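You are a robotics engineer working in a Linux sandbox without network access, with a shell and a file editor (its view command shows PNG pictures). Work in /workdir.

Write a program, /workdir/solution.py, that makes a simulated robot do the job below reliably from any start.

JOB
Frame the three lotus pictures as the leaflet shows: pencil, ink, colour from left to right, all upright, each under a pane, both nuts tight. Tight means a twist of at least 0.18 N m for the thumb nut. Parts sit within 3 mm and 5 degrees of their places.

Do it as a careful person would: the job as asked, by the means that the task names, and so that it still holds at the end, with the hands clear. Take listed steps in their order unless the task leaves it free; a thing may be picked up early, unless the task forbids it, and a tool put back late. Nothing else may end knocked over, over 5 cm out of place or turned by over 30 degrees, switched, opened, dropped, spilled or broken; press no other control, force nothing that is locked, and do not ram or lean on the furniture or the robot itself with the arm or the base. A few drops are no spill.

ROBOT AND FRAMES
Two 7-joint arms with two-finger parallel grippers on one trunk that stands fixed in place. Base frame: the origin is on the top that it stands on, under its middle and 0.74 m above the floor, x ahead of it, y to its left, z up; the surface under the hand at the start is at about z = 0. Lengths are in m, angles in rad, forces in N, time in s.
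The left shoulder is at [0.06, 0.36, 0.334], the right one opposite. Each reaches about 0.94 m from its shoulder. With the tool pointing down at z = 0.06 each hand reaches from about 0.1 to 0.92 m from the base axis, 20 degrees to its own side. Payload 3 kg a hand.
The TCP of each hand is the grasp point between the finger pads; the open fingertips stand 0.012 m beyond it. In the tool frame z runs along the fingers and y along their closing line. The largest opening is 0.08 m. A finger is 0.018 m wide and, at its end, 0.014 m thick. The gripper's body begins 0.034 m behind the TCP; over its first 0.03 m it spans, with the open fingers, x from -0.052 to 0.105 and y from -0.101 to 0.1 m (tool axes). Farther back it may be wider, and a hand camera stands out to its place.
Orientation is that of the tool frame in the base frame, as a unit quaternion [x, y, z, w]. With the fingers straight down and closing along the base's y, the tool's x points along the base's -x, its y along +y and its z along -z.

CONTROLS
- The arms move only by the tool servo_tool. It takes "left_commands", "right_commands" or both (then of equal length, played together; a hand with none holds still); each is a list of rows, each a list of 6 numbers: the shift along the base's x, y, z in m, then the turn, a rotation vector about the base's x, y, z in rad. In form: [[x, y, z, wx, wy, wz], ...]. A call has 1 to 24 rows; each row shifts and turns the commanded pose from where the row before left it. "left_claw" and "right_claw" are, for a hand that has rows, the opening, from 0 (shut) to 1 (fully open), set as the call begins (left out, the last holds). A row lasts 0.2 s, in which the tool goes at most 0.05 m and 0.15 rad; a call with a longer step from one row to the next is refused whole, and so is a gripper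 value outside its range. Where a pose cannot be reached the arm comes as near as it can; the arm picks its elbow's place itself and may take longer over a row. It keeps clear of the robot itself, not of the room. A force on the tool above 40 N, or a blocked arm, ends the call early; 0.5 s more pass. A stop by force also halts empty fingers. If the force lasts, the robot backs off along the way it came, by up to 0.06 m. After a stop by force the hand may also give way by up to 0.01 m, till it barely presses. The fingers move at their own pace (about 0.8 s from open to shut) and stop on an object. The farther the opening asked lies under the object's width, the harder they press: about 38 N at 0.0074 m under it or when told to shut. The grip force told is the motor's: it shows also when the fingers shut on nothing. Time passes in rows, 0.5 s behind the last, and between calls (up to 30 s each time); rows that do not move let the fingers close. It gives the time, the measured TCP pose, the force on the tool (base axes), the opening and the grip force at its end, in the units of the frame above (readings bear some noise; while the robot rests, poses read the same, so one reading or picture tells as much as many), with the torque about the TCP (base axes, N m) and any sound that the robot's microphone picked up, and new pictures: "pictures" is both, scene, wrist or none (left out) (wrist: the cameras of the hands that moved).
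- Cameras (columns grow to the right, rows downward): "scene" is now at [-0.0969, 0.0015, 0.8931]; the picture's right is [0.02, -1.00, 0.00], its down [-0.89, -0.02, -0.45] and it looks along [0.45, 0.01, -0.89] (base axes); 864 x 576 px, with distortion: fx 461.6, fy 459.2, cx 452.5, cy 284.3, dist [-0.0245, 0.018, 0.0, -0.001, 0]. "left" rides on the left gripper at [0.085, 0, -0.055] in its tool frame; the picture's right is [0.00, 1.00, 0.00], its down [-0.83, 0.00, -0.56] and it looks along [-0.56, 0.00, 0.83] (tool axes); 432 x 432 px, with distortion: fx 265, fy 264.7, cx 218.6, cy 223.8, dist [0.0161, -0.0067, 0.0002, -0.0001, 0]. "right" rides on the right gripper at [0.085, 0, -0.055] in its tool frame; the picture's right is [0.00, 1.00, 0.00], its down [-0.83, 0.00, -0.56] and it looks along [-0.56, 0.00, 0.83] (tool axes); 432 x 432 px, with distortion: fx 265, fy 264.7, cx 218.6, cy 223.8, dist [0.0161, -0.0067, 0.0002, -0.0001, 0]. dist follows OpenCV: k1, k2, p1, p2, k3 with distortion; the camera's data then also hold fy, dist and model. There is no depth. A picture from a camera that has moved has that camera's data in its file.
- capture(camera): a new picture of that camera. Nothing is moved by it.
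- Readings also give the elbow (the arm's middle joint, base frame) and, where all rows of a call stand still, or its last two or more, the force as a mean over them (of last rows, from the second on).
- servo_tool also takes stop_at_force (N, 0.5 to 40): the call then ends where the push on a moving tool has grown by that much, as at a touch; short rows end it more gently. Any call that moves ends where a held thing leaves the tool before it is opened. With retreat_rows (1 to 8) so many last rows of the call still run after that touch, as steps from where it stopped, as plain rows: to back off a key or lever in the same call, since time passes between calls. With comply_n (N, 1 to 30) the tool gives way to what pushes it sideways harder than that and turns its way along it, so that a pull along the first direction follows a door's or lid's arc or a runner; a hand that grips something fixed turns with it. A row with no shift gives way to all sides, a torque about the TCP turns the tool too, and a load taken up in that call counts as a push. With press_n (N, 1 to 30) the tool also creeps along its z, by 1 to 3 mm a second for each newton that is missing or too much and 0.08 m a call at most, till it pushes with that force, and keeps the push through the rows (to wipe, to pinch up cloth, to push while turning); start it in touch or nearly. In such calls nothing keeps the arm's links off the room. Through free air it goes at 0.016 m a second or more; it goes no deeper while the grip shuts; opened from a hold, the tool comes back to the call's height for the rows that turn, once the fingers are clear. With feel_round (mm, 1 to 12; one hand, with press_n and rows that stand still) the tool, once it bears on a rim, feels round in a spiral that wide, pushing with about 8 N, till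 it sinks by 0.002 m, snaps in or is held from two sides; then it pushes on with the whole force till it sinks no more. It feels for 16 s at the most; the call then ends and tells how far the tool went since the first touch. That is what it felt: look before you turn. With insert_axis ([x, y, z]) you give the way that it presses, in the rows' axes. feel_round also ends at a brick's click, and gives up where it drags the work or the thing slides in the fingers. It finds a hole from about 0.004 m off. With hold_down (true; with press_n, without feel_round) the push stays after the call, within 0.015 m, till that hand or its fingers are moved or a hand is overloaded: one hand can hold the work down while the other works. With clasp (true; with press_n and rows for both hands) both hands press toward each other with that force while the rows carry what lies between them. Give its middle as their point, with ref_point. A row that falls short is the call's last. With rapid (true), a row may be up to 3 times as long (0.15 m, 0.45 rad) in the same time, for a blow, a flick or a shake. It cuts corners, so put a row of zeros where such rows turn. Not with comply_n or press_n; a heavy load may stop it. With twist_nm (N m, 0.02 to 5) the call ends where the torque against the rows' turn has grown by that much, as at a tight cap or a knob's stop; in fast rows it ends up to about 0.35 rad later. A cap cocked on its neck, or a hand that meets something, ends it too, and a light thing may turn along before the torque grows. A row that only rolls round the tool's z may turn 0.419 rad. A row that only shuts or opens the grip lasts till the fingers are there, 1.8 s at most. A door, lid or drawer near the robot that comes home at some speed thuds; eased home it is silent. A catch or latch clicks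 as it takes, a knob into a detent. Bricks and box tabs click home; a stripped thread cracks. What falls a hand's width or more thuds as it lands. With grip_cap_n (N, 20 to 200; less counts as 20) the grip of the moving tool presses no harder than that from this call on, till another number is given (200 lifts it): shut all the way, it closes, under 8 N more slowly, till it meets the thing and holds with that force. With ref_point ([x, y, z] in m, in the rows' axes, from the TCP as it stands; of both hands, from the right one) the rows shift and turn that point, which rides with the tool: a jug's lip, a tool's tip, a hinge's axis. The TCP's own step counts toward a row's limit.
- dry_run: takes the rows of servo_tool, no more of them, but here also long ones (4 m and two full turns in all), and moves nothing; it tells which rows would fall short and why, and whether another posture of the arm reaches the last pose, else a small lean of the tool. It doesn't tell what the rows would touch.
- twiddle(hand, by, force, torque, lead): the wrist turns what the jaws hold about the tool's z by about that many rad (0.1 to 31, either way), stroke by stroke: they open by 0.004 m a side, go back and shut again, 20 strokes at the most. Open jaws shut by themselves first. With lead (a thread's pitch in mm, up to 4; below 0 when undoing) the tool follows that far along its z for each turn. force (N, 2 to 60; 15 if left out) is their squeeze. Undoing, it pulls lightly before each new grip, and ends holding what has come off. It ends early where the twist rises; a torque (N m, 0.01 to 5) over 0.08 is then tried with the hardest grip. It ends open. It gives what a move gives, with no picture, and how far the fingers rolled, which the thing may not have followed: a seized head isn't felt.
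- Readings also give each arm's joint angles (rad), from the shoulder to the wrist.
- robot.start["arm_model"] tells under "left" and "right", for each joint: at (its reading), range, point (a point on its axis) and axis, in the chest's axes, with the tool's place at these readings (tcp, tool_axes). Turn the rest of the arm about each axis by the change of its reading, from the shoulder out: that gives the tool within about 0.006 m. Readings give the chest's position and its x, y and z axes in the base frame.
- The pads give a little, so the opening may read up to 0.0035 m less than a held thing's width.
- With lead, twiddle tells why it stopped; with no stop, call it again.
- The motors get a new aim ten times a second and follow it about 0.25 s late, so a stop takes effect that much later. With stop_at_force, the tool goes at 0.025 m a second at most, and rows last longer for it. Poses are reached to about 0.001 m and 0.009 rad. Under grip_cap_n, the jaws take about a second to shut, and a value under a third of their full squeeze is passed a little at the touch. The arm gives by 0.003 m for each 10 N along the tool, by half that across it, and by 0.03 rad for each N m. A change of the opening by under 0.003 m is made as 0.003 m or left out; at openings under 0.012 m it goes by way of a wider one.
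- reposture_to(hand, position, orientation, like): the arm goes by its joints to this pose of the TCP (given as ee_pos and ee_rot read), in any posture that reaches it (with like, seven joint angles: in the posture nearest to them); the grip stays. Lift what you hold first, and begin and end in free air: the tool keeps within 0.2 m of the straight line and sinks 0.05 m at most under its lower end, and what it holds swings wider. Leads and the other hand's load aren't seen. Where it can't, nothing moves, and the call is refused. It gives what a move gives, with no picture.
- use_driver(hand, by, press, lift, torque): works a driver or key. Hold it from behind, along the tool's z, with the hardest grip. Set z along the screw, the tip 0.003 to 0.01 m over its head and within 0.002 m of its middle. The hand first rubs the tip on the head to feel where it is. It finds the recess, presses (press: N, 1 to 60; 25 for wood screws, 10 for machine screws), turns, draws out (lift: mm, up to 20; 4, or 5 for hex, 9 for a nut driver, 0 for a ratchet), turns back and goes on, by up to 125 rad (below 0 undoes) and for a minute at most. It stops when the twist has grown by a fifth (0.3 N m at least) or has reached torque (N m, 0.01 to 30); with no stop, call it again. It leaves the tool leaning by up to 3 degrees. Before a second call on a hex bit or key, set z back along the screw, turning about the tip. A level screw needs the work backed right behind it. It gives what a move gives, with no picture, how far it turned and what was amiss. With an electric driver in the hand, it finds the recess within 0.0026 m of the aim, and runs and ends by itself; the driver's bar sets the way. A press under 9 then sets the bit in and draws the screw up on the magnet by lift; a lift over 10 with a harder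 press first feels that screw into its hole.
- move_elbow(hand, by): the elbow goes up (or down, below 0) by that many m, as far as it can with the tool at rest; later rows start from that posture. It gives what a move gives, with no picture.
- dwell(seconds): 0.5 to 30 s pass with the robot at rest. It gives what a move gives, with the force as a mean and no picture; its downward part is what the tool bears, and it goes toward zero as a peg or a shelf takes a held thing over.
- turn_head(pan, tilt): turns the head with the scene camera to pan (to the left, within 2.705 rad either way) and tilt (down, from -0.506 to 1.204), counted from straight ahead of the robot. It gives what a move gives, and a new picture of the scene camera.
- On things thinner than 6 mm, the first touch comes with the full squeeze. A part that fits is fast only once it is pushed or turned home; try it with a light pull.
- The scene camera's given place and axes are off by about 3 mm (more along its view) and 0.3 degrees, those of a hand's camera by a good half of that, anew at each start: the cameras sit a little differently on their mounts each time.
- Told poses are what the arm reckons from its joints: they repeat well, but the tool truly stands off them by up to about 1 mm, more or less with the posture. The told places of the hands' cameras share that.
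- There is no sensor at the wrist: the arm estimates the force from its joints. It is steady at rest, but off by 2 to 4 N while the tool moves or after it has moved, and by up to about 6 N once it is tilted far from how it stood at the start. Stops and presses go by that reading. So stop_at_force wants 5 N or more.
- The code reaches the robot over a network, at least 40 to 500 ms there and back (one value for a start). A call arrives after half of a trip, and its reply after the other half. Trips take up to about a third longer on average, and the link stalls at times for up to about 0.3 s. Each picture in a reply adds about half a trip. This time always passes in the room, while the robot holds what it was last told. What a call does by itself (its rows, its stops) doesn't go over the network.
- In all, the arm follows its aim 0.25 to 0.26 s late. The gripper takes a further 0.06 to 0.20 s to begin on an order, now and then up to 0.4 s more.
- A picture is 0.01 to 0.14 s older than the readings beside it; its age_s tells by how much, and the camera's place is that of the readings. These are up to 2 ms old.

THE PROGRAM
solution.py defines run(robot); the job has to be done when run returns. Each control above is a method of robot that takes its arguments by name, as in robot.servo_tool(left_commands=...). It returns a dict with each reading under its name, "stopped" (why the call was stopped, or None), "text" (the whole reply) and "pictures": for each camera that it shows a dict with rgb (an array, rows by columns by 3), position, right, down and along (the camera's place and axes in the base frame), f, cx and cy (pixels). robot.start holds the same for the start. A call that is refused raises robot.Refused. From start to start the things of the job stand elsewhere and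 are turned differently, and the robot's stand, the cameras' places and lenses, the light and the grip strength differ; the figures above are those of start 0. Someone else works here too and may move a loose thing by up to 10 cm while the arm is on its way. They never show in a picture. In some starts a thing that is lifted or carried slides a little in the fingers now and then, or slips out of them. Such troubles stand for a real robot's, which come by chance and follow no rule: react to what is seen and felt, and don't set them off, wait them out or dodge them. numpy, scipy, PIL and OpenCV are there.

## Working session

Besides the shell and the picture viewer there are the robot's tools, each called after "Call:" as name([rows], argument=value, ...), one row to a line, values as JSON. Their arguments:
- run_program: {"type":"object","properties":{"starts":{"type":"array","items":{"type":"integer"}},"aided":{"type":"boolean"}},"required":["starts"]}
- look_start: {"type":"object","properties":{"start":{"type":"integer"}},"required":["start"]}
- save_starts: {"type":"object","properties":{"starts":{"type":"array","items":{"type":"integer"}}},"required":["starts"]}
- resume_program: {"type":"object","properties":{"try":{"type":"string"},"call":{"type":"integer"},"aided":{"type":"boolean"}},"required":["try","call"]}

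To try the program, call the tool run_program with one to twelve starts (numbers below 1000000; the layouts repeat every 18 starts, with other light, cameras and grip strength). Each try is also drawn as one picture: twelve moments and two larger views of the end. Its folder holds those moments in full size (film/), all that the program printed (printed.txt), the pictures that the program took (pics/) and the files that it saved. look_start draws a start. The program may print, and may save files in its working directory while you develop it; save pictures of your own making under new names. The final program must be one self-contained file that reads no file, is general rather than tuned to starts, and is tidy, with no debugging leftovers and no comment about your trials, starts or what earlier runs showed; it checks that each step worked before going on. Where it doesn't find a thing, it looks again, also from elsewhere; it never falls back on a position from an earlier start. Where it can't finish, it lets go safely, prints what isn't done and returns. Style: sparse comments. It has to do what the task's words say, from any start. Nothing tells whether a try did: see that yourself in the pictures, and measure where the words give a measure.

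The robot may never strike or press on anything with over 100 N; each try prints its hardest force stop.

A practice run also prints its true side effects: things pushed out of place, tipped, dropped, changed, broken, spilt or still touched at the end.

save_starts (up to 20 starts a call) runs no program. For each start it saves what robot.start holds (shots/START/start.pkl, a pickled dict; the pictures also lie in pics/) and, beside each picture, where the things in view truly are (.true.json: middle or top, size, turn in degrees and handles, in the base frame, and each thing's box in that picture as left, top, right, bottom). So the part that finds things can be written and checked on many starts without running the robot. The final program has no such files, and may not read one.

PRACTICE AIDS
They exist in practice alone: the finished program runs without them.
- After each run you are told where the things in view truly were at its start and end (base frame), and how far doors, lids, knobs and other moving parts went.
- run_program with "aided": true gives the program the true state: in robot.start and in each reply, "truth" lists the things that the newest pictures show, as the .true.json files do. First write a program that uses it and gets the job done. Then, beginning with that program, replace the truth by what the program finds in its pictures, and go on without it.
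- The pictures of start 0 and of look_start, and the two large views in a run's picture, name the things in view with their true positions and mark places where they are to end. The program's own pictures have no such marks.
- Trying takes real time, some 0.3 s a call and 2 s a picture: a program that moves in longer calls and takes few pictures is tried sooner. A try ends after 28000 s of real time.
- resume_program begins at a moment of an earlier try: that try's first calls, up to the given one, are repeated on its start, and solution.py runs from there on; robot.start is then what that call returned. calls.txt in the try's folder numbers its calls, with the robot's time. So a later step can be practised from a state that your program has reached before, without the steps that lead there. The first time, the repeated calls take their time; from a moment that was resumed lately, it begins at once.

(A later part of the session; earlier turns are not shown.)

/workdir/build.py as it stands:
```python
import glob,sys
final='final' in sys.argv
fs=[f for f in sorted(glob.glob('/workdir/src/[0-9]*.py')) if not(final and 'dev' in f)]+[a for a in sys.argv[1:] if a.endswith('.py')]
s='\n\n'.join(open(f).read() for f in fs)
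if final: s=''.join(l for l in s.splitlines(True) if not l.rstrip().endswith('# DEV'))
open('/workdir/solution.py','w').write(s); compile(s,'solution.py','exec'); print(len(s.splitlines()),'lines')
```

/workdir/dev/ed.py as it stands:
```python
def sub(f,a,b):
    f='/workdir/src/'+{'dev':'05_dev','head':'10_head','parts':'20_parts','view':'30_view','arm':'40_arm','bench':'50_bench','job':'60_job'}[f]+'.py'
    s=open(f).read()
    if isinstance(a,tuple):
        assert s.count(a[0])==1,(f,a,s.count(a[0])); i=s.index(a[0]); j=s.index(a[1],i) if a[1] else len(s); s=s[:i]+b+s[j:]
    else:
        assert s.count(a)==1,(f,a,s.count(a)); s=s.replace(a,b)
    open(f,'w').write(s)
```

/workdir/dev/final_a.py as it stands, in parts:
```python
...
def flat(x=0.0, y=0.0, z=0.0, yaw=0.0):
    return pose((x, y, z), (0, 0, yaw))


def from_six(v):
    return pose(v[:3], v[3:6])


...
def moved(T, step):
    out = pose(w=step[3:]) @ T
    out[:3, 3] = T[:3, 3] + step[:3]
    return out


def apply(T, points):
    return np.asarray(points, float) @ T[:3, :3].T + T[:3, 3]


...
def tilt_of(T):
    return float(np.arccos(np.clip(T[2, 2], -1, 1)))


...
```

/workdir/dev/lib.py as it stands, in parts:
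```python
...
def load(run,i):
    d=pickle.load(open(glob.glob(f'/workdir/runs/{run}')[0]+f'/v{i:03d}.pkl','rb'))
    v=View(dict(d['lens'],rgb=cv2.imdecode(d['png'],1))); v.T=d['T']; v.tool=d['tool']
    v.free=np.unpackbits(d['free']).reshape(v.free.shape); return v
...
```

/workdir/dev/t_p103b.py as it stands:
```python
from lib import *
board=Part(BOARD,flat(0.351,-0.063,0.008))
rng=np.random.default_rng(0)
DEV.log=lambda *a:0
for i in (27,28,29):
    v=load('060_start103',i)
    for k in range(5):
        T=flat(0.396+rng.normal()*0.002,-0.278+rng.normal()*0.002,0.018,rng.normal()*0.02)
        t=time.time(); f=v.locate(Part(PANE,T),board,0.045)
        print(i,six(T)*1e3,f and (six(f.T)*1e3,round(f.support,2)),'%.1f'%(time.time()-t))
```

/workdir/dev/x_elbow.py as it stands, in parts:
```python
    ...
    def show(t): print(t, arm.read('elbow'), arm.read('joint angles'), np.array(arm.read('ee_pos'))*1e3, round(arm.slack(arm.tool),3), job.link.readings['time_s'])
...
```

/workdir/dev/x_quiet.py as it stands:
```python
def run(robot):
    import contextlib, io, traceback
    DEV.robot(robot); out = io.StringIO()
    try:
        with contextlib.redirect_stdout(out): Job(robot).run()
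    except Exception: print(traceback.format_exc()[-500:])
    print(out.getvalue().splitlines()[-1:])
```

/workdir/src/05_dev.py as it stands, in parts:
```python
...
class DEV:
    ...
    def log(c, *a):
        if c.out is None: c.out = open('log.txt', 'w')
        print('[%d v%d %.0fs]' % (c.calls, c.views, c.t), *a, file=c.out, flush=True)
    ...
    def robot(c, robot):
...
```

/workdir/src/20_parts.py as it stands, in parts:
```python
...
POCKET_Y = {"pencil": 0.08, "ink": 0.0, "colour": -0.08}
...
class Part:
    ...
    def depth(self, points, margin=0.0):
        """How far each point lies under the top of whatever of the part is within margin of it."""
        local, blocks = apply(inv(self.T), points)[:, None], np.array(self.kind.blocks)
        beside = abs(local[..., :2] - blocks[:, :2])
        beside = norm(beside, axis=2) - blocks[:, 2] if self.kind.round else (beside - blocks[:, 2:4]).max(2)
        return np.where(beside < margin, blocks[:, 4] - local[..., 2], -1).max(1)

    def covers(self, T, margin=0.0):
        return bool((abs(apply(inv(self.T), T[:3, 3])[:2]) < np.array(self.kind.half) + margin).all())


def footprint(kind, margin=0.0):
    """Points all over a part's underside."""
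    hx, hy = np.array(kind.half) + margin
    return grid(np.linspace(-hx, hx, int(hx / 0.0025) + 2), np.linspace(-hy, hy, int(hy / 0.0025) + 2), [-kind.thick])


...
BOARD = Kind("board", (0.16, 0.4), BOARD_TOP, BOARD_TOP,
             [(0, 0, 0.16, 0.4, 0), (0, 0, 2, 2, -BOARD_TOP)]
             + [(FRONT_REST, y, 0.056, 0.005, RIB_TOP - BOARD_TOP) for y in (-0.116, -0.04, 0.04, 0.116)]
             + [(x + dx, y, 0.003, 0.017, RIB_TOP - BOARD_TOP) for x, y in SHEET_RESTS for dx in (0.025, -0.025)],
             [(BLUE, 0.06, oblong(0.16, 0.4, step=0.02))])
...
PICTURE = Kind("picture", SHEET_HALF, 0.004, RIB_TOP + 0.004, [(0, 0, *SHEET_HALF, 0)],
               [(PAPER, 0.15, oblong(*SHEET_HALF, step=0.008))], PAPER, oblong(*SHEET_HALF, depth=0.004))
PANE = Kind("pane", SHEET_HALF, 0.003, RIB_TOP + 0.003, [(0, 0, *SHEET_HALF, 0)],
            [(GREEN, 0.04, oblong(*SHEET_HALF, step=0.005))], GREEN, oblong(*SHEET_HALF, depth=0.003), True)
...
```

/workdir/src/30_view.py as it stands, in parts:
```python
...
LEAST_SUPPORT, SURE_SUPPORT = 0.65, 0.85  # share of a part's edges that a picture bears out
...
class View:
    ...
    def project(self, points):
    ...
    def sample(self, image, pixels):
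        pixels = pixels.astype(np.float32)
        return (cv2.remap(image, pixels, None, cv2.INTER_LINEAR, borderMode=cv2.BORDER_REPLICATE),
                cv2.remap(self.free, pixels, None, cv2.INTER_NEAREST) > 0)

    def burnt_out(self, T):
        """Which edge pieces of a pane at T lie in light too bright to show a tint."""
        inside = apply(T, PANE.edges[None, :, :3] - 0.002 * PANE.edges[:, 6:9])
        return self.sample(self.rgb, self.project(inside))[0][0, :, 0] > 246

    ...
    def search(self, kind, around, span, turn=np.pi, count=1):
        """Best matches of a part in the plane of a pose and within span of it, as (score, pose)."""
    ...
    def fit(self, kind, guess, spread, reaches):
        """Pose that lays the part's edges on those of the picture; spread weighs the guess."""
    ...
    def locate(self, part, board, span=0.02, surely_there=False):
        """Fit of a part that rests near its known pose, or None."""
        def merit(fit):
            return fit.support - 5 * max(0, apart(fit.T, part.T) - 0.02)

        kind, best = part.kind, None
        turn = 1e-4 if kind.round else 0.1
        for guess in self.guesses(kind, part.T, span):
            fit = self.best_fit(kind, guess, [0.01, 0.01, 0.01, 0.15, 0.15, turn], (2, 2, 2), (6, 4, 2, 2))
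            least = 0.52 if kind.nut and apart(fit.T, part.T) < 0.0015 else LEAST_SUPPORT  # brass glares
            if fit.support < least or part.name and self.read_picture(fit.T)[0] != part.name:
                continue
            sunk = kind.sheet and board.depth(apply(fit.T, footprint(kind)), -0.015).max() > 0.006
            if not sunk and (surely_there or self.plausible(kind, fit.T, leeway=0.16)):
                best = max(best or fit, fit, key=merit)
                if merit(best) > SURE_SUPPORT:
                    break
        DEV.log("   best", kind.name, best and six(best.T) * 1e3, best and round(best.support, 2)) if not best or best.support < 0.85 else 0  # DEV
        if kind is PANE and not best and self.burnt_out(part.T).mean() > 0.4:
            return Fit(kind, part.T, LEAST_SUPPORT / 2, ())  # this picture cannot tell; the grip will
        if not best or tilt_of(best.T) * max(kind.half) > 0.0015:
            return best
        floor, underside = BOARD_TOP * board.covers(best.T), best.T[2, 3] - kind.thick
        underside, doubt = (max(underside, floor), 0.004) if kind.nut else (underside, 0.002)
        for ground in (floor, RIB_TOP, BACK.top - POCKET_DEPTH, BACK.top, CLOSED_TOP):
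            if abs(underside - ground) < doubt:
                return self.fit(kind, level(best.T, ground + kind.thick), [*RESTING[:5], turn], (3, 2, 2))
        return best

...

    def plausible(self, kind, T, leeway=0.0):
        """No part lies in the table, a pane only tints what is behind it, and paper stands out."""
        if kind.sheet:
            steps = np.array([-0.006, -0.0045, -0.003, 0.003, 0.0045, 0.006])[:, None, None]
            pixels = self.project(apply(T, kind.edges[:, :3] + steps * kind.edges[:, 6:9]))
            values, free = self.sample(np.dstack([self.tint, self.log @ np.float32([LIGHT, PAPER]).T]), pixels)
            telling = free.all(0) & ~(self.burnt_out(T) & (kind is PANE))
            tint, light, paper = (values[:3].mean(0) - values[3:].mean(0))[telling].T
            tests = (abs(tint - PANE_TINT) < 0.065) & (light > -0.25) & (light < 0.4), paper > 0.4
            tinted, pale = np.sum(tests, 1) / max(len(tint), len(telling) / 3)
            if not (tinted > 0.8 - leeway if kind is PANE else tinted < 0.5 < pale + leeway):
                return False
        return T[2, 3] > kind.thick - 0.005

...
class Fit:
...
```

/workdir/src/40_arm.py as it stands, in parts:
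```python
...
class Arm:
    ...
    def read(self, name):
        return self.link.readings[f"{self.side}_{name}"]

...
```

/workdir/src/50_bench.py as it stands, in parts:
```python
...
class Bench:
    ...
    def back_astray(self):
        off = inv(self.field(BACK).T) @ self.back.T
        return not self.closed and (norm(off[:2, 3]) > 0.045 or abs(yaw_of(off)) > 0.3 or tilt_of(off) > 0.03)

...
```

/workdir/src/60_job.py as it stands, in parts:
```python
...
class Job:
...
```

```bash
cd /workdir/dev && cp ../src_old9/30_view.py ../src/30_view.py && python - <<'E'
from ed import sub
sub('view', """                continue
            if surely_there or self.plausible(kind, fit.T, leeway=0.16):
""", """                continue
            sunk = kind.sheet and board.depth(apply(fit.T, footprint(kind)), -0.015).max() > 0.006
            if not sunk and not self.burnt_out(kind, fit.T) and (surely_there or self.plausible(kind, fit.T, 0.16)):
""")
sub('view', """        if not best or tilt_of(best.T) * max(kind.half) > 0.0015:
""", """        if not best and self.burnt_out(kind, part.T):
            return Fit(kind, part.T, LEAST_SUPPORT / 2, ())  # this picture cannot tell; the grip will
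        if not best or tilt_of(best.T) * max(kind.half) > 0.0015:
""")
sub('view', """    def plausible(self, kind, T, leeway=0.0):
""", """    def burnt_out(self, kind, T):
        \"\"\"Whether the light on a pane at T is too bright for its whole outline to show.\"\"\"
        inside = apply(T, PANE.edges[None, :, :3] - 0.002 * PANE.edges[:, 6:9])
        return kind is PANE and (self.sample(self.rgb, self.project(inside))[0][..., 0] > 246).mean() > 0.2

    def plausible(self, kind, T, leeway=0.0):
""")
E
python t_p103b.py
cat > t_sunk.py <<'E'
from lib import *
import re
DEV.log=lambda *a:0
n=0
for f in sorted(glob.glob('/workdir/runs/0[456]*/log.txt')):
    r=f.split('/')[-2]; board=None
    for l in open(f):
        m=re.search(r'scene board [\d.]+ \((\S+) (\S+) (\S+)\)',l)
        if m and not board: board=Part(BOARD,flat(float(m[1])/1e3,float(m[2])/1e3,0.008,np.radians(float(m[3]))))
        m=re.search(r'v(\d+) .*sight \w+ (pane|picture) \[(.*?)\] moved.*\] (\S+)',l)
        if m and board:
            T=from_six(np.array(m[3].split(),float)/1e3); k=PANE if m[2]=='pane' else PICTURE; n+=1
            d=board.depth(apply(T,footprint(k)),-0.015).max()
            try: b=k is PANE and load(r,int(m[1])).burnt_out(k,T)
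            except FileNotFoundError: b=None
            if d>0.004 or b: print(r,m[1],m[2],m[3],m[4],'%.1f'%(d*1e3),b)
print(n)
E
python t_sunk.py
```

```text
27 [ 396.25 -278.26   18.      0.      0.     12.81] (array([ 396.25, -278.26,   18.  ,    0.  ,    0.  ,   12.81]), 0.33) 1.5
27 [ 396.21 -279.07   18.      0.      0.      7.23] (array([ 396.21, -279.07,   18.  ,    0.  ,    0.  ,    7.23]), 0.33) 1.6
27 [ 398.61 -276.11   18.      0.      0.    -14.07] (array([ 398.61, -276.11,   18.  ,    0.  ,    0.  ,  -14.07]), 0.33) 1.7
27 [ 393.47 -279.25   18.      0.      0.      0.83] (array([ 393.47, -279.25,   18.  ,    0.  ,    0.  ,    0.83]), 0.33) 1.7
27 [ 391.35 -278.44   18.      0.      0.    -24.92] (array([ 391.35, -278.44,   18.  ,    0.  ,    0.  ,  -24.92]), 0.33) 1.6
28 [ 394.54 -279.09   18.      0.      0.     -6.33] (array([ 394.54, -279.09,   18.  ,    0.  ,    0.  ,   -6.33]), 0.33) 1.2
28 [ 396.82 -275.91   18.      0.      0.     -2.57] (array([ 396.82, -275.91,   18.  ,    0.  ,    0.  ,   -2.57]), 0.33) 1.3
28 [ 398.73 -279.33   18.      0.      0.      7.03] (array([ 398.73, -279.33,   18.  ,    0.  ,    0.  ,    7.03]), 0.33) 1.2
28 [ 397.81 -277.81   18.      0.      0.    -14.87] (array([ 397.81, -277.81,   18.  ,    0.  ,    0.  ,  -14.87]), 0.33) 1.3
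28 [ 394.16 -278.92   18.      0.      0.      4.4 ] (array([ 394.16, -278.92,   18.  ,    0.  ,    0.  ,    4.4 ]), 0.33) 1.3
29 [ 393.98 -278.42   18.      0.      0.     -3.18] (array([ 393.98, -278.42,   18.  ,    0.  ,    0.  ,   -3.18]), 0.33) 1.5
29 [ 397.08 -277.57   18.      0.      0.      7.11] (array([ 397.08, -277.57,   18.  ,    0.  ,    0.  ,    7.11]), 0.33) 1.5
29 [ 394.69 -278.26   18.      0.      0.     15.68] (array([ 394.69, -278.26,   18.  ,    0.  ,    0.  ,   15.68]), 0.33) 1.5
29 [ 398.99 -280.52   18.      0.      0.     30.28] (array([ 398.99, -280.52,   18.  ,    0.  ,    0.  ,   30.28]), 0.33) 1.5
29 [ 398.69 -276.44   18.      0.      0.      5.29] (array([ 398.69, -276.44,   18.  ,    0.  ,    0.  ,    5.29]), 0.33) 1.5
051_start59 26 picture 463.03 236.61   8.98 -35.19 -50.36 -49.82 0.69 6.0 False
051_start63 57 pane  388.6  -293.52   17.86    0.01    0.12   55.21 0.69 -6.9 True
052_start63 32 pane  388.34 -293.41   17.77   -0.      0.19   53.25 0.73 -6.8 True
060_start103 27 pane  396.91 -276.93    7.54  287.87 -212.82    7.42 0.73 19.4 True
1589
```

```bash
cd /workdir/dev && python - <<'E'
from ed import sub
sub('bench', """    def arms_for(self, T):
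""", """    def back_covered(self):
        return len(self.panes) < len(POCKET_Y) and self.back.covers(self.front.T, 0.06)

    def arms_for(self, T):
""")
sub('job', """        for part in (bench.back, bench.front):
""", """        for part in [bench.front] if bench.back_covered() else [bench.back, bench.front]:
""")
sub('job', """                    surveyed, self.room_made = True, self.room_made and not self.bench.back_astray()
""", """                    surveyed = True
                    self.room_made &= not (self.bench.back_astray() or self.bench.back_covered())
""")
E
cat > x_cover.py <<'E'
def run(robot):
    DEV.robot(robot)
    robot.start['pictures'] = {c: robot.capture(camera=c)['pictures'][c] for c in ('left', 'right')}
    job = Job(robot); job.bench.pictures = list(POCKET_Y); job.room_made = True
    job.run()
E
cd .. && python build.py dev/x_cover.py
```

```text
1583 lines
```

Call:
resume_program(try="060_start103", call=185)

```text
start 103: the program ran to its end; ended at 680 s after 268 calls; force stops 0; side effects: none; picture: runs/062_start103/film.png
truly, at the start (base frame, m): frame back middle [0.266, -0.063, 0.029], turned -90.0 degrees; pencil picture middle [0.396, 0.152, 0.017], turned -90.0 degrees; acrylic pane middle [0.396, -0.278, 0.017], turned -90.0 degrees; ink picture middle [0.266, 0.257, 0.017], turned -90.0 degrees; acrylic pane middle [0.266, -0.383, 0.017], turned -90.0 degrees; colour picture middle [0.266, 0.152, 0.017], turned -90.0 degrees; acrylic pane middle [0.266, -0.278, 0.017], turned -90.0 degrees; frame front middle [0.431, -0.063, 0.02], turned -90.0 degrees; thumb nut middle [0.346, 0.336, 0.015], turned -167.0 degrees; thumb nut middle [0.373, -0.409, 0.015], turned 132.0 degrees; framing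 leaflet middle [0.631, 0.033, 0.133], turned -89.0 degrees; framing board middle [0.351, -0.063, 0.008], turned -90.0 degrees
truly, at the end (base frame, m): frame back middle [0.263, -0.059, 0.029], turned -89.0 degrees; pencil picture middle [0.26, 0.021, 0.022], turned -88.0 degrees; acrylic pane middle [0.396, -0.263, 0.017], turned -90.0 degrees; ink picture middle [0.263, -0.059, 0.022], turned -88.0 degrees; acrylic pane middle [0.266, -0.382, 0.017], turned -90.0 degrees; colour picture middle [0.264, -0.139, 0.022], turned -88.0 degrees; acrylic pane middle [0.266, -0.277, 0.017], turned -90.0 degrees; frame front middle [0.2, 0.076, 0.035], turned -75.0 degrees; thumb nut middle [0.346, 0.337, 0.015], turned -167.0 degrees; thumb nut middle [0.373, -0.408, 0.015], turned 132.0 degrees
Setback: the back is not where it was
Setback: the back is not where it was
Setback: the back is not where it was
Setback: the back is not where it was
Setback: the back is not where it was
Setback: the back is not where it was
Setback: the back is not where it was
Setback: the back is not where it was
Setback: the back is not where it was
Setback: the back is not where it was
Setback: the back is not where it was
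Setback: the back is not where it was
Setback: the back is not where it was
Setback: the back is not where it was
Setback: the back is not where it was
Setback: the back is not where it was
Setback: the back is not where it was
Setback: the back is not where it was
Setback: the back is not where it was
Setback: the back is not where it was
Setback: the back is not where it was
Not done: frame back, pane on the pencil picture, pane on the ink picture, pane on the colour picture, frame front, left thumb nut, right thumb nut
```

```bash
cd /workdir && grep calibrate runs/060_start103/log.txt && python - <<'E'
import re
c={m[1]:[float(x)/1e3 for x in m[2].split()][:6] for m in re.finditer(r'calibrate (\w+) \[(.*?)\]',open('runs/060_start103/log.txt').read())}
s=open('dev/x_cover.py').read().replace("    job.run()",f"    for arm in job.arms: arm.mount_error, arm.calibrated = from_six({c}[arm.side]), True\n    job.run()")
open('dev/x_cover.py','w').write(s)
E
python build.py dev/x_cover.py
```

```text
[25 v7 33s] calibrate right [ -0.78  -0.07   0.45  -1.11  -0.24  -0.3  266.05 -62.48  27.02   2.44   2.48  -0.5 ] res 0.30
[44 v13 60s] calibrate left [ -1.25  -0.97  -0.58  -2.8    1.17  -0.93 266.17 -62.67  27.03   1.04   0.45   0.49] res 0.33
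1584 lines
```

Call:
resume_program(try="060_start103", call=185)

```text
start 103: the program ran to its end; ended at 1171 s after 369 calls; force stops 0; side effects: none; picture: runs/063_start103/film.png
truly, at the start (base frame, m): frame back middle [0.266, -0.063, 0.029], turned -90.0 degrees; pencil picture middle [0.396, 0.152, 0.017], turned -90.0 degrees; acrylic pane middle [0.396, -0.278, 0.017], turned -90.0 degrees; ink picture middle [0.266, 0.257, 0.017], turned -90.0 degrees; acrylic pane middle [0.266, -0.383, 0.017], turned -90.0 degrees; colour picture middle [0.266, 0.152, 0.017], turned -90.0 degrees; acrylic pane middle [0.266, -0.278, 0.017], turned -90.0 degrees; frame front middle [0.431, -0.063, 0.02], turned -90.0 degrees; thumb nut middle [0.346, 0.336, 0.015], turned -167.0 degrees; thumb nut middle [0.373, -0.409, 0.015], turned 132.0 degrees; framing leaflet middle [0.631, 0.033, 0.133], turned -89.0 degrees; framing board middle [0.351, -0.063, 0.008], turned -90.0 degrees
truly, at the end (base frame, m): frame back middle [0.263, -0.053, 0.029], turned -88.0 degrees; pencil picture middle [0.261, 0.027, 0.022], turned -88.0 degrees; acrylic pane middle [0.262, 0.027, 0.026], turned -88.0 degrees; ink picture middle [0.264, -0.053, 0.022], turned -88.0 degrees; acrylic pane middle [0.266, -0.133, 0.026], turned -88.0 degrees; colour picture middle [0.266, -0.133, 0.022], turned -89.0 degrees; acrylic pane middle [0.263, -0.053, 0.026], turned -89.0 degrees; frame front middle [0.263, -0.053, 0.032], turned -88.0 degrees; thumb nut middle [0.259, 0.079, 0.044], turned -168.0 degrees; thumb nut middle [0.267, -0.185, 0.044], turned 104.0 degrees
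Setback: the nut slipped out of the fingers
The pictures are framed.
```

```bash
cd /workdir && grep -v "reposture\|hop\|servo_tool" runs/063_start103/log.txt | awk '{print} /LAID pencil pane/{exit}' | cut -c1-160 | tail -42; echo; for d in runs/060_start*; do echo "== $d"; awk '/BRING front/{f=1} f{print} /BRING nut|ASIDE nut/{if(f)exit}' $d/log.txt | grep -E "hold|seated|frame again|SETBACK|off front" | cut -c1-100; done | head -80; python build.py dev/x_quiet.py
```

```text
[9 v1 301s]   scene board 0.50 (346 -62 0)
[9 v1 301s]   scene back 0.56 (256 -58 1)
[9 v1 301s]   scene front 0.58 (198 72 16)
[9 v1 301s]   scene front 0.42 (258 -60 1)
[9 v1 301s]   scene front 0.38 (172 154 16)
[9 v1 301s]   scene front 0.35 (226 4 16)
[9 v1 301s]   scene front 0.58 (198 72 16)
[9 v1 301s]   found nut 0.88 (369 -405 0)
[9 v1 301s]   found nut 0.85 (340 329 0)
[9 v1 301s]   found pane 0.90 (261 -276 0)
[9 v1 301s]   found pane 0.88 (391 -261 0)
[9 v1 301s]   found pane 0.87 (262 -380 0)
[13 v2 309s]    best back None None
[17 v3 315s]    best back None None
[17 v3 315s] ASIDE front
[21 v4 321s]   sight left front [ 198.12   75.61   40.34  -28.59 -327.09  279.39] moved [   0.12    3.61   15.34   19.79 -326.66  -13.34] 1.00
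[23 v5 324s]   sight left front [ 198.34   75.79   40.29  -27.38 -327.03  279.4 ] moved [ 0.22  0.18 -0.05  1.16  0.22  0.2 ] 1.00
[26 v5 335s]   at grip [ 0.38 -0.42 -1.03] [  7.26 -40.     6.45 300.     0.  ] 0.046 0.0
[27 v5 336s]   shut 326 42.3
[36 v6 356s]   sight left front [424.91 -62.01  25.34   0.32   0.17   3.61] moved [-0.24 -0.22 -0.01  2.07  3.94 -0.76] 1.00
[43 v7 365s]   sight right pane [ 395.87 -262.83   17.91   -0.      0.05   -4.16] moved [  4.02  -1.25  -0.09  -0.01   0.05 -13.45] 1.00
[43 v7 365s] BRING pane  right
[47 v8 370s]   sight right back [262.2  -58.38  27.18   0.2    0.04  24.68] moved [ 6.2  -0.38  0.18  0.2   0.04  0.07] 0.99
[49 v9 372s]   sight right pane [ 396.24 -262.86   17.8     0.03    0.14   -5.92] moved [ 0.36 -0.03 -0.11  0.03  0.09 -1.76] 1.00
[51 v9 377s]   at grip [ 0.54 -0.56  0.3 ] [ -2.78   0.    12.   500.     0.  ] 0.062 0.0
[52 v9 379s]   shut 541 17.2
[56 v10 386s]   hold [-0.19 -0.41  0.31 -0.21  0.17  0.29] 1.00 28
[56 v10 386s]   frame again [ 0.42 -0.4  -0.18 -0.25 -0.    0.06] 1.00 34
[64 v10 398s]   seated pane [-0.1   0.5   0.81 -2.44  0.21  1.15]
[66 v10 400s]   off pane 0.5222814025740395 [0.87 0.85 0.74 0.72]
[66 v10 400s]   off pane 0.5222814025740395 [0.87 0.85 0.74 0.72]
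[78 v10 421s]   proud [-0.7 -0.8]
[78 v10 421s] LAID pencil pane

== runs/060_start101
[329 v42 520s]   hold [ 0.04 -0.74 -0.38  0.15  0.21 -0.57] 1.00 94
[329 v42 520s]   frame again [-0.23  0.18  0.16 -0.21 -0.04  2.21] 0.97 53
[331 v43 523s]   hold [-0.01  0.    0.   -0.02 -0.03 -0.04] 1.00 94
[344 v43 545s]   seated front [-0.49  0.24  1.5   2.66  4.28  0.66]
[350 v44 552s]   off front 0.5392414586300187 [0.63 0.63 0.65 0.65]
== runs/060_start102
[310 v42 447s]   hold [ 0.18  0.17 -0.2   0.79 -0.77  1.44] 1.00 103
[310 v42 447s]   frame again [ 0.46 -2.03 -0.04 -0.03  0.01  2.27] 0.95 53
[311 v42 448s] SETBACK the front slipped out of the fingers
[390 v49 567s]   hold [ 0.06 -0.1  -0.17  1.44 -0.07 -0.06] 1.00 105
[390 v49 567s]   frame again [ 0.36 -0.09 -0.11 -0.01  0.13 -0.05] 0.97 53
[392 v50 570s]   hold [-0.01 -0.01 -0.03  0.76 -0.15  0.03] 1.00 105
[405 v50 589s]   seated front [0.67 0.15 1.26 4.81 5.78 0.58]
[411 v51 596s]   off front 0.2681861664364238 [0.5 0.5 0.6 0.6]
== runs/060_start103
== runs/060_start104
[288 v40 463s]   hold [-0.2  -0.6   0.26  0.06 -0.74  1.44] 1.00 98
[288 v40 463s]   frame again [ 0.61 -1.96  0.05 -0.52  0.03  6.17] 1.00 54
[290 v41 467s]   hold [-0.   -0.01 -0.01  0.33 -0.08  0.13] 1.00 98
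[301 v41 486s]   seated front [ 0.6  -0.02  1.83 -1.18 -3.19  1.12]
[307 v42 493s]   off front 0.39331761651119346 [0.59 0.59 0.79 0.79]
== runs/060_start105
[335 v48 627s]   hold [ 0.43  0.74  0.4   0.03 -1.16  0.2 ] 1.00 93
[335 v48 627s]   frame again [ 0.74 -1.42 -0.14 -0.46  0.01  0.13] 0.95 53
[337 v49 631s]   hold [-0.03  0.   -0.    0.05 -0.5  -0.23] 1.00 93
[354 v49 662s]   seated front [ 0.63 -0.02  1.81  3.29  2.18  1.86]
[360 v50 671s]   off front 0.9402323232113596 [0.56 0.59 0.59 0.63]
== runs/060_start106
[310 v42 543s]   hold [-0.17  0.7  -0.12 -1.72 -2.55 -1.11] 1.00 96
[310 v42 543s]   frame again [ 1.15 -2.18 -0.47 -0.32  0.34  3.11] 1.00 54
[312 v43 546s]   hold [ -0.18  -0.02  -2.99  10.64 -45.04   0.3 ] 1.00 104
[325 v43 570s]   seated front [-0.22 -0.21  1.16 -0.66  0.12  3.12]
[331 v44 578s]   off front 0.9872630711401792 [1.11 1.17 1.   1.06]
== runs/060_start107
[290 v40 504s]   hold [-0.26  0.16 -0.35  3.58  2.86 -0.18] 1.00 104
[290 v40 504s]   frame again [-0.06 -1.5   0.46 -0.14  0.28  3.21] 0.94 52
[292 v41 508s]   hold [-0.02 -0.    0.02 -0.29 -0.04 -0.06] 1.00 104
[309 v41 537s]   seated front [-0.23  0.36  1.84  0.15 -0.73 -3.32]
[315 v42 545s]   off front 0.8953950404445438 [0.49 0.46 0.66 0.63]
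== runs/060_start108
[321 v44 496s]   hold [-0.22  0.12 -0.14  0.2  -0.08 -0.58] 1.00 98
[321 v44 496s]   frame again [-0.11 -1.86  0.06 -0.1  -0.04  6.82] 0.94 52
[323 v45 499s]   hold [-0.   -0.01 -0.01  0.14 -0.1  -0.04] 1.00 98
[334 v45 518s]   seated front [-0.32 -0.1   1.78  0.39  5.82  0.21]
[340 v46 524s]   off front 0.18827792082595773 [0.74 0.73 0.77 0.77]
== runs/060_start109
[316 v43 464s]   hold [-0.08 -0.37 -0.44  0.07  1.96 -1.55] 1.00 99
[316 v43 464s]   frame again [ 0.69 -1.67 -0.25 -0.29  0.14 -1.32] 0.97 53
[318 v44 467s]   hold [ 0.   -0.   -0.04  1.03 -0.23  0.28] 1.00 99
[335 v44 491s]   seated front [ 0.74 -0.18  1.49  0.8   6.14  3.16]
[341 v45 497s]   off front 1.2406927947437862 [0.68 0.71 0.79 0.83]
== runs/060_start37
[309 v43 516s]   hold [-0.12  0.17  0.17 -1.44 -1.11 -2.21] 1.00 99
[309 v43 516s]   frame again [ 0.55 -2.36 -0.31 -0.05  0.13 -0.92] 1.00 54
[311 v44 519s]   hold [-0.   -0.04 -0.09  1.7  -0.49  0.37] 1.00 99
[316 v44 530s]   seated front [ 0.13 -0.05  1.81  2.53 -1.67 -0.63]
[322 v45 538s]   off front 0.09921231796050645 [0.57 0.59 0.53 0.55]
== runs/060_start89
[291 v40 421s]   hold [-0.01  0.34  0.12  0.86 -2.11  0.21] 1.00 97
[291 v40 421s]   frame again [ 0.84 -2.75 -0.39 -0.12  0.06  3.05] 0.97 53
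[293 v41 424s]   hold [-0.02  0.01 -0.01  0.18 -0.05  0.04] 1.00 97
[308 v41 446s]   seated front [ 0.59  0.14  1.16 -1.69 -0.05 -2.91]
[314 v42 452s]   off front 0.4181270843541529 [0.63 0.66 0.68 0.71]
== runs/060_start90
[334 v46 500s]   hold [-0.16  0.06  0.38 -2.33  0.23 -0.15] 1.00 96
[334 v46 500s]   frame again [ 0.42 -0.49 -0.11 -0.45  0.02  7.71] 1.00 54
[336 v47 503s]   hold [-0.01 -0.    0.01 -0.03  0.1  -0.  ] 1.00 96
[353 v47 528s]   seated front [-0.2   0.09  1.79 -4.5  -6.    5.01]
[359 v48 535s]   off front 1.1033670520715355 [0.59 0.65 0.65 0.71]
1585 lines
```

Call:
run_program(starts=[103,110,111,112,113,114,115,116,117,118,119,120])

```text
start 103: the program ran to its end; ended at 1042 s after 483 calls; force stops 0; side effects: none; picture: runs/064_start103/film.png
truly, at the start (base frame, m): frame back middle [0.266, -0.063, 0.029], turned -90.0 degrees; pencil picture middle [0.396, 0.152, 0.017], turned -90.0 degrees; acrylic pane middle [0.396, -0.278, 0.017], turned -90.0 degrees; ink picture middle [0.266, 0.257, 0.017], turned -90.0 degrees; acrylic pane middle [0.266, -0.383, 0.017], turned -90.0 degrees; colour picture middle [0.266, 0.152, 0.017], turned -90.0 degrees; acrylic pane middle [0.266, -0.278, 0.017], turned -90.0 degrees; frame front middle [0.431, -0.063, 0.02], turned -90.0 degrees; thumb nut middle [0.346, 0.336, 0.015], turned -167.0 degrees; thumb nut middle [0.373, -0.409, 0.015], turned 132.0 degrees; framing leaflet middle [0.631, 0.033, 0.133], turned -89.0 degrees; framing board middle [0.351, -0.063, 0.008], turned -90.0 degrees
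truly, at the end (base frame, m): frame back middle [0.268, -0.056, 0.029], turned -90.0 degrees; pencil picture middle [0.269, 0.024, 0.022], turned -90.0 degrees; acrylic pane middle [0.268, 0.024, 0.026], turned -90.0 degrees; ink picture middle [0.268, -0.056, 0.022], turned -90.0 degrees; acrylic pane middle [0.268, -0.136, 0.026], turned -90.0 degrees; colour picture middle [0.268, -0.136, 0.022], turned -90.0 degrees; acrylic pane middle [0.269, -0.056, 0.026], turned -90.0 degrees; frame front middle [0.268, -0.057, 0.032], turned -90.0 degrees; thumb nut middle [0.268, 0.076, 0.044], turned -167.0 degrees; thumb nut middle [0.268, -0.188, 0.044], turned 118.0 degrees
['The pictures are framed.']

start 110: the program ran to its end; ended at 1090 s after 455 calls; force stops 0; side effects: none; picture: runs/064_start110/film.png
truly, at the start (base frame, m): frame back middle [0.258, 0.035, 0.029], turned -91.0 degrees; pencil picture middle [0.392, 0.247, 0.017], turned -91.0 degrees; acrylic pane middle [0.384, -0.183, 0.017], turned -91.0 degrees; ink picture middle [0.264, 0.355, 0.017], turned -91.0 degrees; acrylic pane middle [0.252, -0.285, 0.017], turned -91.0 degrees; colour picture middle [0.262, 0.25, 0.017], turned -91.0 degrees; acrylic pane middle [0.254, -0.18, 0.017], turned -91.0 degrees; frame front middle [0.423, 0.031, 0.02], turned -91.0 degrees; thumb nut middle [0.348, 0.38, 0.015], turned 79.0 degrees; thumb nut middle [0.37, -0.327, 0.015], turned 20.0 degrees; framing leaflet middle [0.623, -0.037, 0.133], turned -90.0 degrees; framing board middle [0.343, 0.033, 0.008], turned -91.0 degrees
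truly, at the end (base frame, m): frame back middle [0.258, 0.032, 0.029], turned -92.0 degrees; pencil picture middle [0.262, 0.113, 0.022], turned -92.0 degrees; acrylic pane middle [0.262, 0.112, 0.026], turned -92.0 degrees; ink picture middle [0.259, 0.032, 0.022], turned -92.0 degrees; acrylic pane middle [0.255, -0.048, 0.026], turned -92.0 degrees; colour picture middle [0.256, -0.048, 0.022], turned -92.0 degrees; acrylic pane middle [0.259, 0.033, 0.026], turned -92.0 degrees; frame front middle [0.259, 0.032, 0.032], turned -92.0 degrees; thumb nut middle [0.263, 0.164, 0.044], turned 69.0 degrees; thumb nut middle [0.253, -0.1, 0.044], turned 3.0 degrees
['The pictures are framed.']

start 111: the program ran to its end; ended at 1113 s after 547 calls; force stops 0; side effects: none; picture: runs/064_start111/film.png
truly, at the start (base frame, m): frame back middle [0.228, 0.048, 0.029], turned 100.0 degrees; pencil picture middle [0.385, 0.245, 0.017], turned -93.0 degrees; acrylic pane middle [0.363, -0.184, 0.017], turned -93.0 degrees; ink picture middle [0.261, 0.357, 0.017], turned -93.0 degrees; acrylic pane middle [0.228, -0.282, 0.017], turned -93.0 degrees; colour picture middle [0.256, 0.252, 0.017], turned -93.0 degrees; acrylic pane middle [0.233, -0.177, 0.017], turned -93.0 degrees; frame front middle [0.409, 0.029, 0.02], turned -93.0 degrees; thumb nut middle [0.411, 0.312, 0.015], turned 83.0 degrees; thumb nut middle [0.389, -0.245, 0.015], turned -9.0 degrees; framing leaflet middle [0.635, 0.018, 0.133], turned -90.0 degrees; framing board middle [0.329, 0.033, 0.008], turned -93.0 degrees
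truly, at the end (base frame, m): frame back middle [0.244, 0.029, 0.029], turned 86.0 degrees; pencil picture middle [0.248, 0.11, 0.022], turned -93.0 degrees; acrylic pane middle [0.243, 0.029, 0.026], turned -94.0 degrees; ink picture middle [0.244, 0.029, 0.022], turned -93.0 degrees; acrylic pane middle [0.238, -0.051, 0.026], turned -94.0 degrees; colour picture middle [0.239, -0.05, 0.022], turned -93.0 degrees; acrylic pane middle [0.248, 0.109, 0.026], turned -94.0 degrees; frame front middle [0.244, 0.029, 0.032], turned -93.0 degrees; thumb nut middle [0.252, 0.161, 0.044], turned 62.0 degrees; thumb nut middle [0.236, -0.103, 0.044], turned -29.0 degrees
['The pictures are framed.']

start 112: the program ran to its end; ended at 1151 s after 582 calls; force stops 0; side effects: none; picture: runs/064_start112/film.png
truly, at the start (base frame, m): frame back middle [0.207, 0.066, 0.029], turned 118.0 degrees; pencil picture middle [0.382, 0.287, 0.017], turned -90.0 degrees; acrylic pane middle [0.38, -0.143, 0.017], turned -90.0 degrees; ink picture middle [0.253, 0.393, 0.017], turned -90.0 degrees; acrylic pane middle [0.249, -0.247, 0.017], turned -90.0 degrees; colour picture middle [0.252, 0.288, 0.017], turned -90.0 degrees; acrylic pane middle [0.25, -0.142, 0.017], turned -90.0 degrees; frame front middle [0.416, 0.072, 0.02], turned -90.0 degrees; thumb nut middle [0.36, 0.425, 0.015], turned 107.0 degrees; thumb nut middle [0.404, -0.202, 0.015], turned 153.0 degrees; framing leaflet middle [0.623, 0.098, 0.133], turned -90.0 degrees; framing board middle [0.336, 0.072, 0.008], turned -90.0 degrees
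truly, at the end (base frame, m): frame back middle [0.25, 0.072, 0.029], turned 90.0 degrees; pencil picture middle [0.251, 0.152, 0.022], turned -90.0 degrees; acrylic pane middle [0.251, 0.152, 0.026], turned -90.0 degrees; ink picture middle [0.251, 0.072, 0.022], turned -90.0 degrees; acrylic pane middle [0.25, -0.008, 0.026], turned -90.0 degrees; colour picture middle [0.25, -0.008, 0.022], turned -90.0 degrees; acrylic pane middle [0.25, 0.072, 0.026], turned -90.0 degrees; frame front middle [0.25, 0.073, 0.032], turned -90.0 degrees; thumb nut middle [0.25, 0.204, 0.044], turned 117.0 degrees; thumb nut middle [0.25, -0.06, 0.044], turned 144.0 degrees; framing leaflet middle [0.623, 0.098, 0.133], turned -90.0 degrees
['The pictures are framed.']

start 113: the program ran to its end; ended at 1088 s after 520 calls; force stops 1, the hardest at 40 N; side effects: none; picture: runs/064_start113/film.png
truly, at the start (base frame, m): frame back middle [0.187, 0.049, 0.029], turned -72.0 degrees; pencil picture middle [0.392, 0.245, 0.017], turned -92.0 degrees; acrylic pane middle [0.378, -0.185, 0.017], turned -92.0 degrees; ink picture middle [0.265, 0.354, 0.017], turned -92.0 degrees; acrylic pane middle [0.244, -0.286, 0.017], turned -92.0 degrees; colour picture middle [0.262, 0.249, 0.017], turned -92.0 degrees; acrylic pane middle [0.248, -0.181, 0.017], turned -92.0 degrees; frame front middle [0.42, 0.029, 0.02], turned -92.0 degrees; thumb nut middle [0.324, 0.426, 0.015], turned 93.0 degrees; thumb nut middle [0.392, -0.253, 0.015], turned -30.0 degrees; framing leaflet middle [0.625, 0.03, 0.133], turned -90.0 degrees; framing board middle [0.34, 0.031, 0.008], turned -92.0 degrees
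truly, at the end (base frame, m): frame back middle [0.256, 0.029, 0.029], turned -93.0 degrees; pencil picture middle [0.26, 0.109, 0.022], turned -93.0 degrees; acrylic pane middle [0.26, 0.109, 0.026], turned -93.0 degrees; ink picture middle [0.256, 0.029, 0.022], turned -93.0 degrees; acrylic pane middle [0.251, -0.051, 0.026], turned -93.0 degrees; colour picture middle [0.252, -0.051, 0.022], turned -93.0 degrees; acrylic pane middle [0.256, 0.028, 0.026], turned -93.0 degrees; frame front middle [0.256, 0.028, 0.032], turned -93.0 degrees; thumb nut middle [0.262, 0.161, 0.044], turned 75.0 degrees; thumb nut middle [0.249, -0.103, 0.044], turned -43.0 degrees
['The pictures are framed.']

start 114: the program ran to its end; ended at 2595 s after 1513 calls; force stops 0; side effects: none; picture: runs/064_start114/film.png
truly, at the start (base frame, m): frame back middle [0.27, -0.07, 0.029], turned -90.0 degrees; pencil picture middle [0.4, 0.145, 0.017], turned -90.0 degrees; acrylic pane middle [0.4, -0.285, 0.017], turned -90.0 degrees; ink picture middle [0.27, 0.25, 0.017], turned -90.0 degrees; acrylic pane middle [0.27, -0.39, 0.017], turned -90.0 degrees; colour picture middle [0.27, 0.145, 0.017], turned -90.0 degrees; acrylic pane middle [0.27, -0.285, 0.017], turned -90.0 degrees; frame front middle [0.435, -0.07, 0.02], turned -90.0 degrees; thumb nut middle [0.313, 0.337, 0.011], turned 26.0 degrees; thumb nut middle [0.408, -0.36, 0.015], turned 71.0 degrees; framing leaflet middle [0.625, -0.07, 0.133], turned -90.0 degrees; framing board middle [0.355, -0.07, 0.008], turned -90.0 degrees
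truly, at the end (base frame, m): frame back middle [0.278, -0.077, 0.029], turned -91.0 degrees; pencil picture middle [0.28, 0.003, 0.022], turned -91.0 degrees; acrylic pane middle [0.28, 0.003, 0.026], turned -91.0 degrees; ink picture middle [0.279, -0.077, 0.022], turned -91.0 degrees; acrylic pane middle [0.26, -0.156, 0.028], turned -91.0 degrees; colour picture middle [0.277, -0.156, 0.022], turned -91.0 degrees; acrylic pane middle [0.278, -0.077, 0.026], turned -91.0 degrees; frame front middle [0.437, -0.07, 0.02], turned -91.0 degrees; thumb nut middle [0.345, 0.129, 0.015], turned -1.0 degrees; thumb nut middle [0.408, -0.36, 0.015], turned 71.0 degrees
['Not done: frame front, left thumb nut, right thumb nut']

start 115: the program ran to its end; ended at 1101 s after 481 calls; force stops 0; side effects: none; picture: runs/064_start115/film.png
truly, at the start (base frame, m): frame back middle [0.212, 0.092, 0.029], turned 128.0 degrees; pencil picture middle [0.4, 0.295, 0.017], turned -90.0 degrees; acrylic pane middle [0.4, -0.135, 0.017], turned -90.0 degrees; ink picture middle [0.27, 0.4, 0.017], turned -90.0 degrees; acrylic pane middle [0.27, -0.24, 0.017], turned -90.0 degrees; colour picture middle [0.27, 0.295, 0.017], turned -90.0 degrees; acrylic pane middle [0.27, -0.135, 0.017], turned -90.0 degrees; frame front middle [0.435, 0.08, 0.02], turned -90.0 degrees; thumb nut middle [0.373, 0.389, 0.015], turned -2.0 degrees; thumb nut middle [0.376, -0.203, 0.015], turned -38.0 degrees; framing leaflet middle [0.625, 0.08, 0.133], turned -90.0 degrees; framing board middle [0.355, 0.08, 0.008], turned -90.0 degrees
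truly, at the end (base frame, m): frame back middle [0.271, 0.077, 0.029], turned 89.0 degrees; pencil picture middle [0.272, 0.157, 0.022], turned -91.0 degrees; acrylic pane middle [0.272, 0.157, 0.026], turned -91.0 degrees; ink picture middle [0.272, 0.077, 0.022], turned -91.0 degrees; acrylic pane middle [0.271, -0.003, 0.026], turned -91.0 degrees; colour picture middle [0.271, -0.004, 0.022], turned -91.0 degrees; acrylic pane middle [0.271, 0.076, 0.026], turned -91.0 degrees; frame front middle [0.271, 0.078, 0.032], turned -91.0 degrees; thumb nut middle [0.273, 0.209, 0.044], turned -21.0 degrees; thumb nut middle [0.269, -0.055, 0.044], turned -53.0 degrees
['The pictures are framed.']

start 116: the program ran to its end; ended at 1162 s after 506 calls; force stops 0; side effects: none; picture: runs/064_start116/film.png
truly, at the start (base frame, m): frame back middle [0.182, 0.037, 0.029], turned -96.0 degrees; pencil picture middle [0.384, 0.252, 0.017], turned -92.0 degrees; acrylic pane middle [0.371, -0.178, 0.017], turned -92.0 degrees; ink picture middle [0.258, 0.361, 0.017], turned -92.0 degrees; acrylic pane middle [0.238, -0.279, 0.017], turned -92.0 degrees; colour picture middle [0.254, 0.256, 0.017], turned -92.0 degrees; acrylic pane middle [0.241, -0.174, 0.017], turned -92.0 degrees; frame front middle [0.413, 0.036, 0.02], turned -92.0 degrees; thumb nut middle [0.425, 0.42, 0.015], turned 117.0 degrees; thumb nut middle [0.404, -0.29, 0.015], turned -105.0 degrees; framing leaflet middle [0.631, 0.011, 0.133], turned -90.0 degrees
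truly, at the end (base frame, m): frame back middle [0.247, 0.035, 0.029], turned -93.0 degrees; pencil picture middle [0.252, 0.115, 0.022], turned -93.0 degrees; acrylic pane middle [0.252, 0.115, 0.026], turned -93.0 degrees; ink picture middle [0.248, 0.034, 0.022], turned -93.0 degrees; acrylic pane middle [0.243, -0.045, 0.026], turned -93.0 degrees; colour picture middle [0.244, -0.045, 0.022], turned -93.0 degrees; acrylic pane middle [0.248, 0.035, 0.026], turned -93.0 degrees; frame front middle [0.247, 0.034, 0.032], turned -93.0 degrees; thumb nut middle [0.254, 0.166, 0.044], turned 110.0 degrees; thumb nut middle [0.241, -0.097, 0.044], turned -132.0 degrees
['The pictures are framed.']

start 117: the program ran to its end; ended at 1067 s after 499 calls; force stops 0; side effects: none; picture: runs/064_start117/film.png
truly, at the start (base frame, m): frame back middle [0.181, -0.095, 0.029], turned -82.0 degrees; pencil picture middle [0.366, 0.136, 0.017], turned -87.0 degrees; acrylic pane middle [0.389, -0.294, 0.017], turned -87.0 degrees; ink picture middle [0.23, 0.234, 0.017], turned -87.0 degrees; acrylic pane middle [0.264, -0.405, 0.017], turned -87.0 degrees; colour picture middle [0.236, 0.129, 0.017], turned -87.0 degrees; acrylic pane middle [0.259, -0.301, 0.017], turned -87.0 degrees; frame front middle [0.412, -0.077, 0.02], turned -87.0 degrees; thumb nut middle [0.309, 0.343, 0.007], turned -60.0 degrees; thumb nut middle [0.343, -0.46, 0.015], turned 65.0 degrees; framing leaflet middle [0.633, -0.048, 0.133], turned -90.0 degrees; framing board middle [0.332, -0.081, 0.008], turned -87.0 degrees; painting t-shirt middle [0.218, -0.826, 0.026], its own corners (two of the hem, then the upper outer ends) [[0.235, -0.834, 0.001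], [0.201, -0.775, 0.001], [0.179, -0.739, 0.005], [0.284, -0.899, 0.001]], the middle of its top edge [0.217, -0.711, 0.001], 24% lying open
truly, at the end (base frame, m): frame back middle [0.257, -0.082, 0.029], turned -87.0 degrees; pencil picture middle [0.252, -0.002, 0.022], turned -87.0 degrees; acrylic pane middle [0.252, -0.003, 0.026], turned -87.0 degrees; ink picture middle [0.256, -0.082, 0.022], turned -87.0 degrees; acrylic pane middle [0.26, -0.163, 0.026], turned -87.0 degrees; colour picture middle [0.261, -0.162, 0.022], turned -87.0 degrees; acrylic pane middle [0.256, -0.083, 0.026], turned -87.0 degrees; frame front middle [0.257, -0.082, 0.032], turned -87.0 degrees; thumb nut middle [0.25, 0.049, 0.044], turned -46.0 degrees; thumb nut middle [0.263, -0.214, 0.044], turned 56.0 degrees
['The pictures are framed.']

start 118: the program ran to its end; ended at 1255 s after 486 calls; force stops 0; side effects: none; picture: runs/064_start118/film.png
truly, at the start (base frame, m): frame back middle [0.207, 0.062, 0.029], turned 83.0 degrees; pencil picture middle [0.393, 0.295, 0.017], turned -90.0 degrees; acrylic pane middle [0.395, -0.135, 0.017], turned -90.0 degrees; ink picture middle [0.263, 0.4, 0.017], turned -90.0 degrees; acrylic pane middle [0.266, -0.24, 0.017], turned -90.0 degrees; colour picture middle [0.263, 0.295, 0.017], turned -90.0 degrees; acrylic pane middle [0.265, -0.135, 0.017], turned -90.0 degrees; frame front middle [0.429, 0.081, 0.02], turned -90.0 degrees; thumb nut middle [0.427, 0.443, 0.015], turned 81.0 degrees; thumb nut middle [0.395, -0.287, 0.015], turned -40.0 degrees; framing leaflet middle [0.626, 0.081, 0.133], turned -91.0 degrees; framing board middle [0.349, 0.08, 0.008], turned -90.0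 degrees
truly, at the end (base frame, m): frame back middle [0.265, 0.076, 0.029], turned 90.0 degrees; pencil picture middle [0.265, 0.156, 0.022], turned -90.0 degrees; acrylic pane middle [0.265, 0.155, 0.026], turned -90.0 degrees; ink picture middle [0.265, 0.076, 0.022], turned -90.0 degrees; acrylic pane middle [0.264, -0.004, 0.026], turned -90.0 degrees; colour picture middle [0.265, -0.004, 0.022], turned -90.0 degrees; acrylic pane middle [0.265, 0.076, 0.026], turned -90.0 degrees; frame front middle [0.265, 0.076, 0.032], turned -90.0 degrees; thumb nut middle [0.265, 0.208, 0.044], turned 67.0 degrees; thumb nut middle [0.264, -0.056, 0.044], turned -52.0 degrees
['The pictures are framed.']

start 119: the program ran to its end; ended at 946 s after 430 calls; force stops 0; side effects: none; picture: runs/064_start119/film.png
truly, at the start (base frame, m): frame back middle [0.236, 0.033, 0.029], turned -87.0 degrees; pencil picture middle [0.356, 0.254, 0.017], turned -87.0 degrees; acrylic pane middle [0.376, -0.176, 0.017], turned -87.0 degrees; ink picture middle [0.222, 0.353, 0.017], turned -87.0 degrees; acrylic pane middle [0.25, -0.286, 0.017], turned -87.0 degrees; colour picture middle [0.227, 0.248, 0.017], turned -87.0 degrees; acrylic pane middle [0.246, -0.181, 0.017], turned -87.0 degrees; frame front middle [0.401, 0.041, 0.02], turned -87.0 degrees; thumb nut middle [0.376, 0.406, 0.015], turned 28.0 degrees; thumb nut middle [0.356, -0.261, 0.015], turned -88.0 degrees; framing leaflet middle [0.629, -0.017, 0.133], turned -92.0 degrees; framing board middle [0.321, 0.037, 0.008], turned -87.0 degrees
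truly, at the end (base frame, m): frame back middle [0.236, 0.027, 0.029], turned -88.0 degrees; pencil picture middle [0.234, 0.107, 0.022], turned -88.0 degrees; acrylic pane middle [0.233, 0.107, 0.026], turned -88.0 degrees; ink picture middle [0.237, 0.028, 0.022], turned -88.0 degrees; acrylic pane middle [0.239, -0.052, 0.026], turned -88.0 degrees; colour picture middle [0.239, -0.053, 0.022], turned -89.0 degrees; acrylic pane middle [0.236, 0.027, 0.026], turned -88.0 degrees; frame front middle [0.235, 0.026, 0.032], turned -88.0 degrees; thumb nut middle [0.232, 0.159, 0.044], turned 9.0 degrees; thumb nut middle [0.24, -0.105, 0.044], turned -104.0 degrees
['The pictures are framed.']

start 120: the program ran to its end; ended at 1021 s after 456 calls; force stops 0; side effects: none; picture: runs/064_start120/film.png
truly, at the start (base frame, m): frame back middle [0.266, 0.035, 0.029], turned -90.0 degrees; pencil picture middle [0.396, 0.25, 0.017], turned -90.0 degrees; acrylic pane middle [0.397, -0.18, 0.017], turned -90.0 degrees; ink picture middle [0.265, 0.355, 0.017], turned -90.0 degrees; acrylic pane middle [0.268, -0.285, 0.017], turned -90.0 degrees; colour picture middle [0.266, 0.25, 0.017], turned -90.0 degrees; acrylic pane middle [0.267, -0.18, 0.017], turned -90.0 degrees; frame front middle [0.431, 0.035, 0.02], turned -90.0 degrees; thumb nut middle [0.358, 0.336, 0.015], turned 6.0 degrees; thumb nut middle [0.392, -0.239, 0.015], turned -34.0 degrees; framing leaflet middle [0.63, 0.026, 0.133], turned -91.0 degrees
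truly, at the end (base frame, m): frame back middle [0.267, 0.033, 0.029], turned -90.0 degrees; pencil picture middle [0.269, 0.113, 0.022], turned -90.0 degrees; acrylic pane middle [0.268, 0.113, 0.026], turned -90.0 degrees; ink picture middle [0.268, 0.033, 0.022], turned -90.0 degrees; acrylic pane middle [0.267, -0.047, 0.026], turned -90.0 degrees; colour picture middle [0.267, -0.047, 0.022], turned -90.0 degrees; acrylic pane middle [0.268, 0.032, 0.026], turned -91.0 degrees; frame front middle [0.268, 0.033, 0.032], turned -90.0 degrees; thumb nut middle [0.268, 0.165, 0.044], turned -16.0 degrees; thumb nut middle [0.266, -0.099, 0.044], turned -52.0 degrees
['The pictures are framed.']
```

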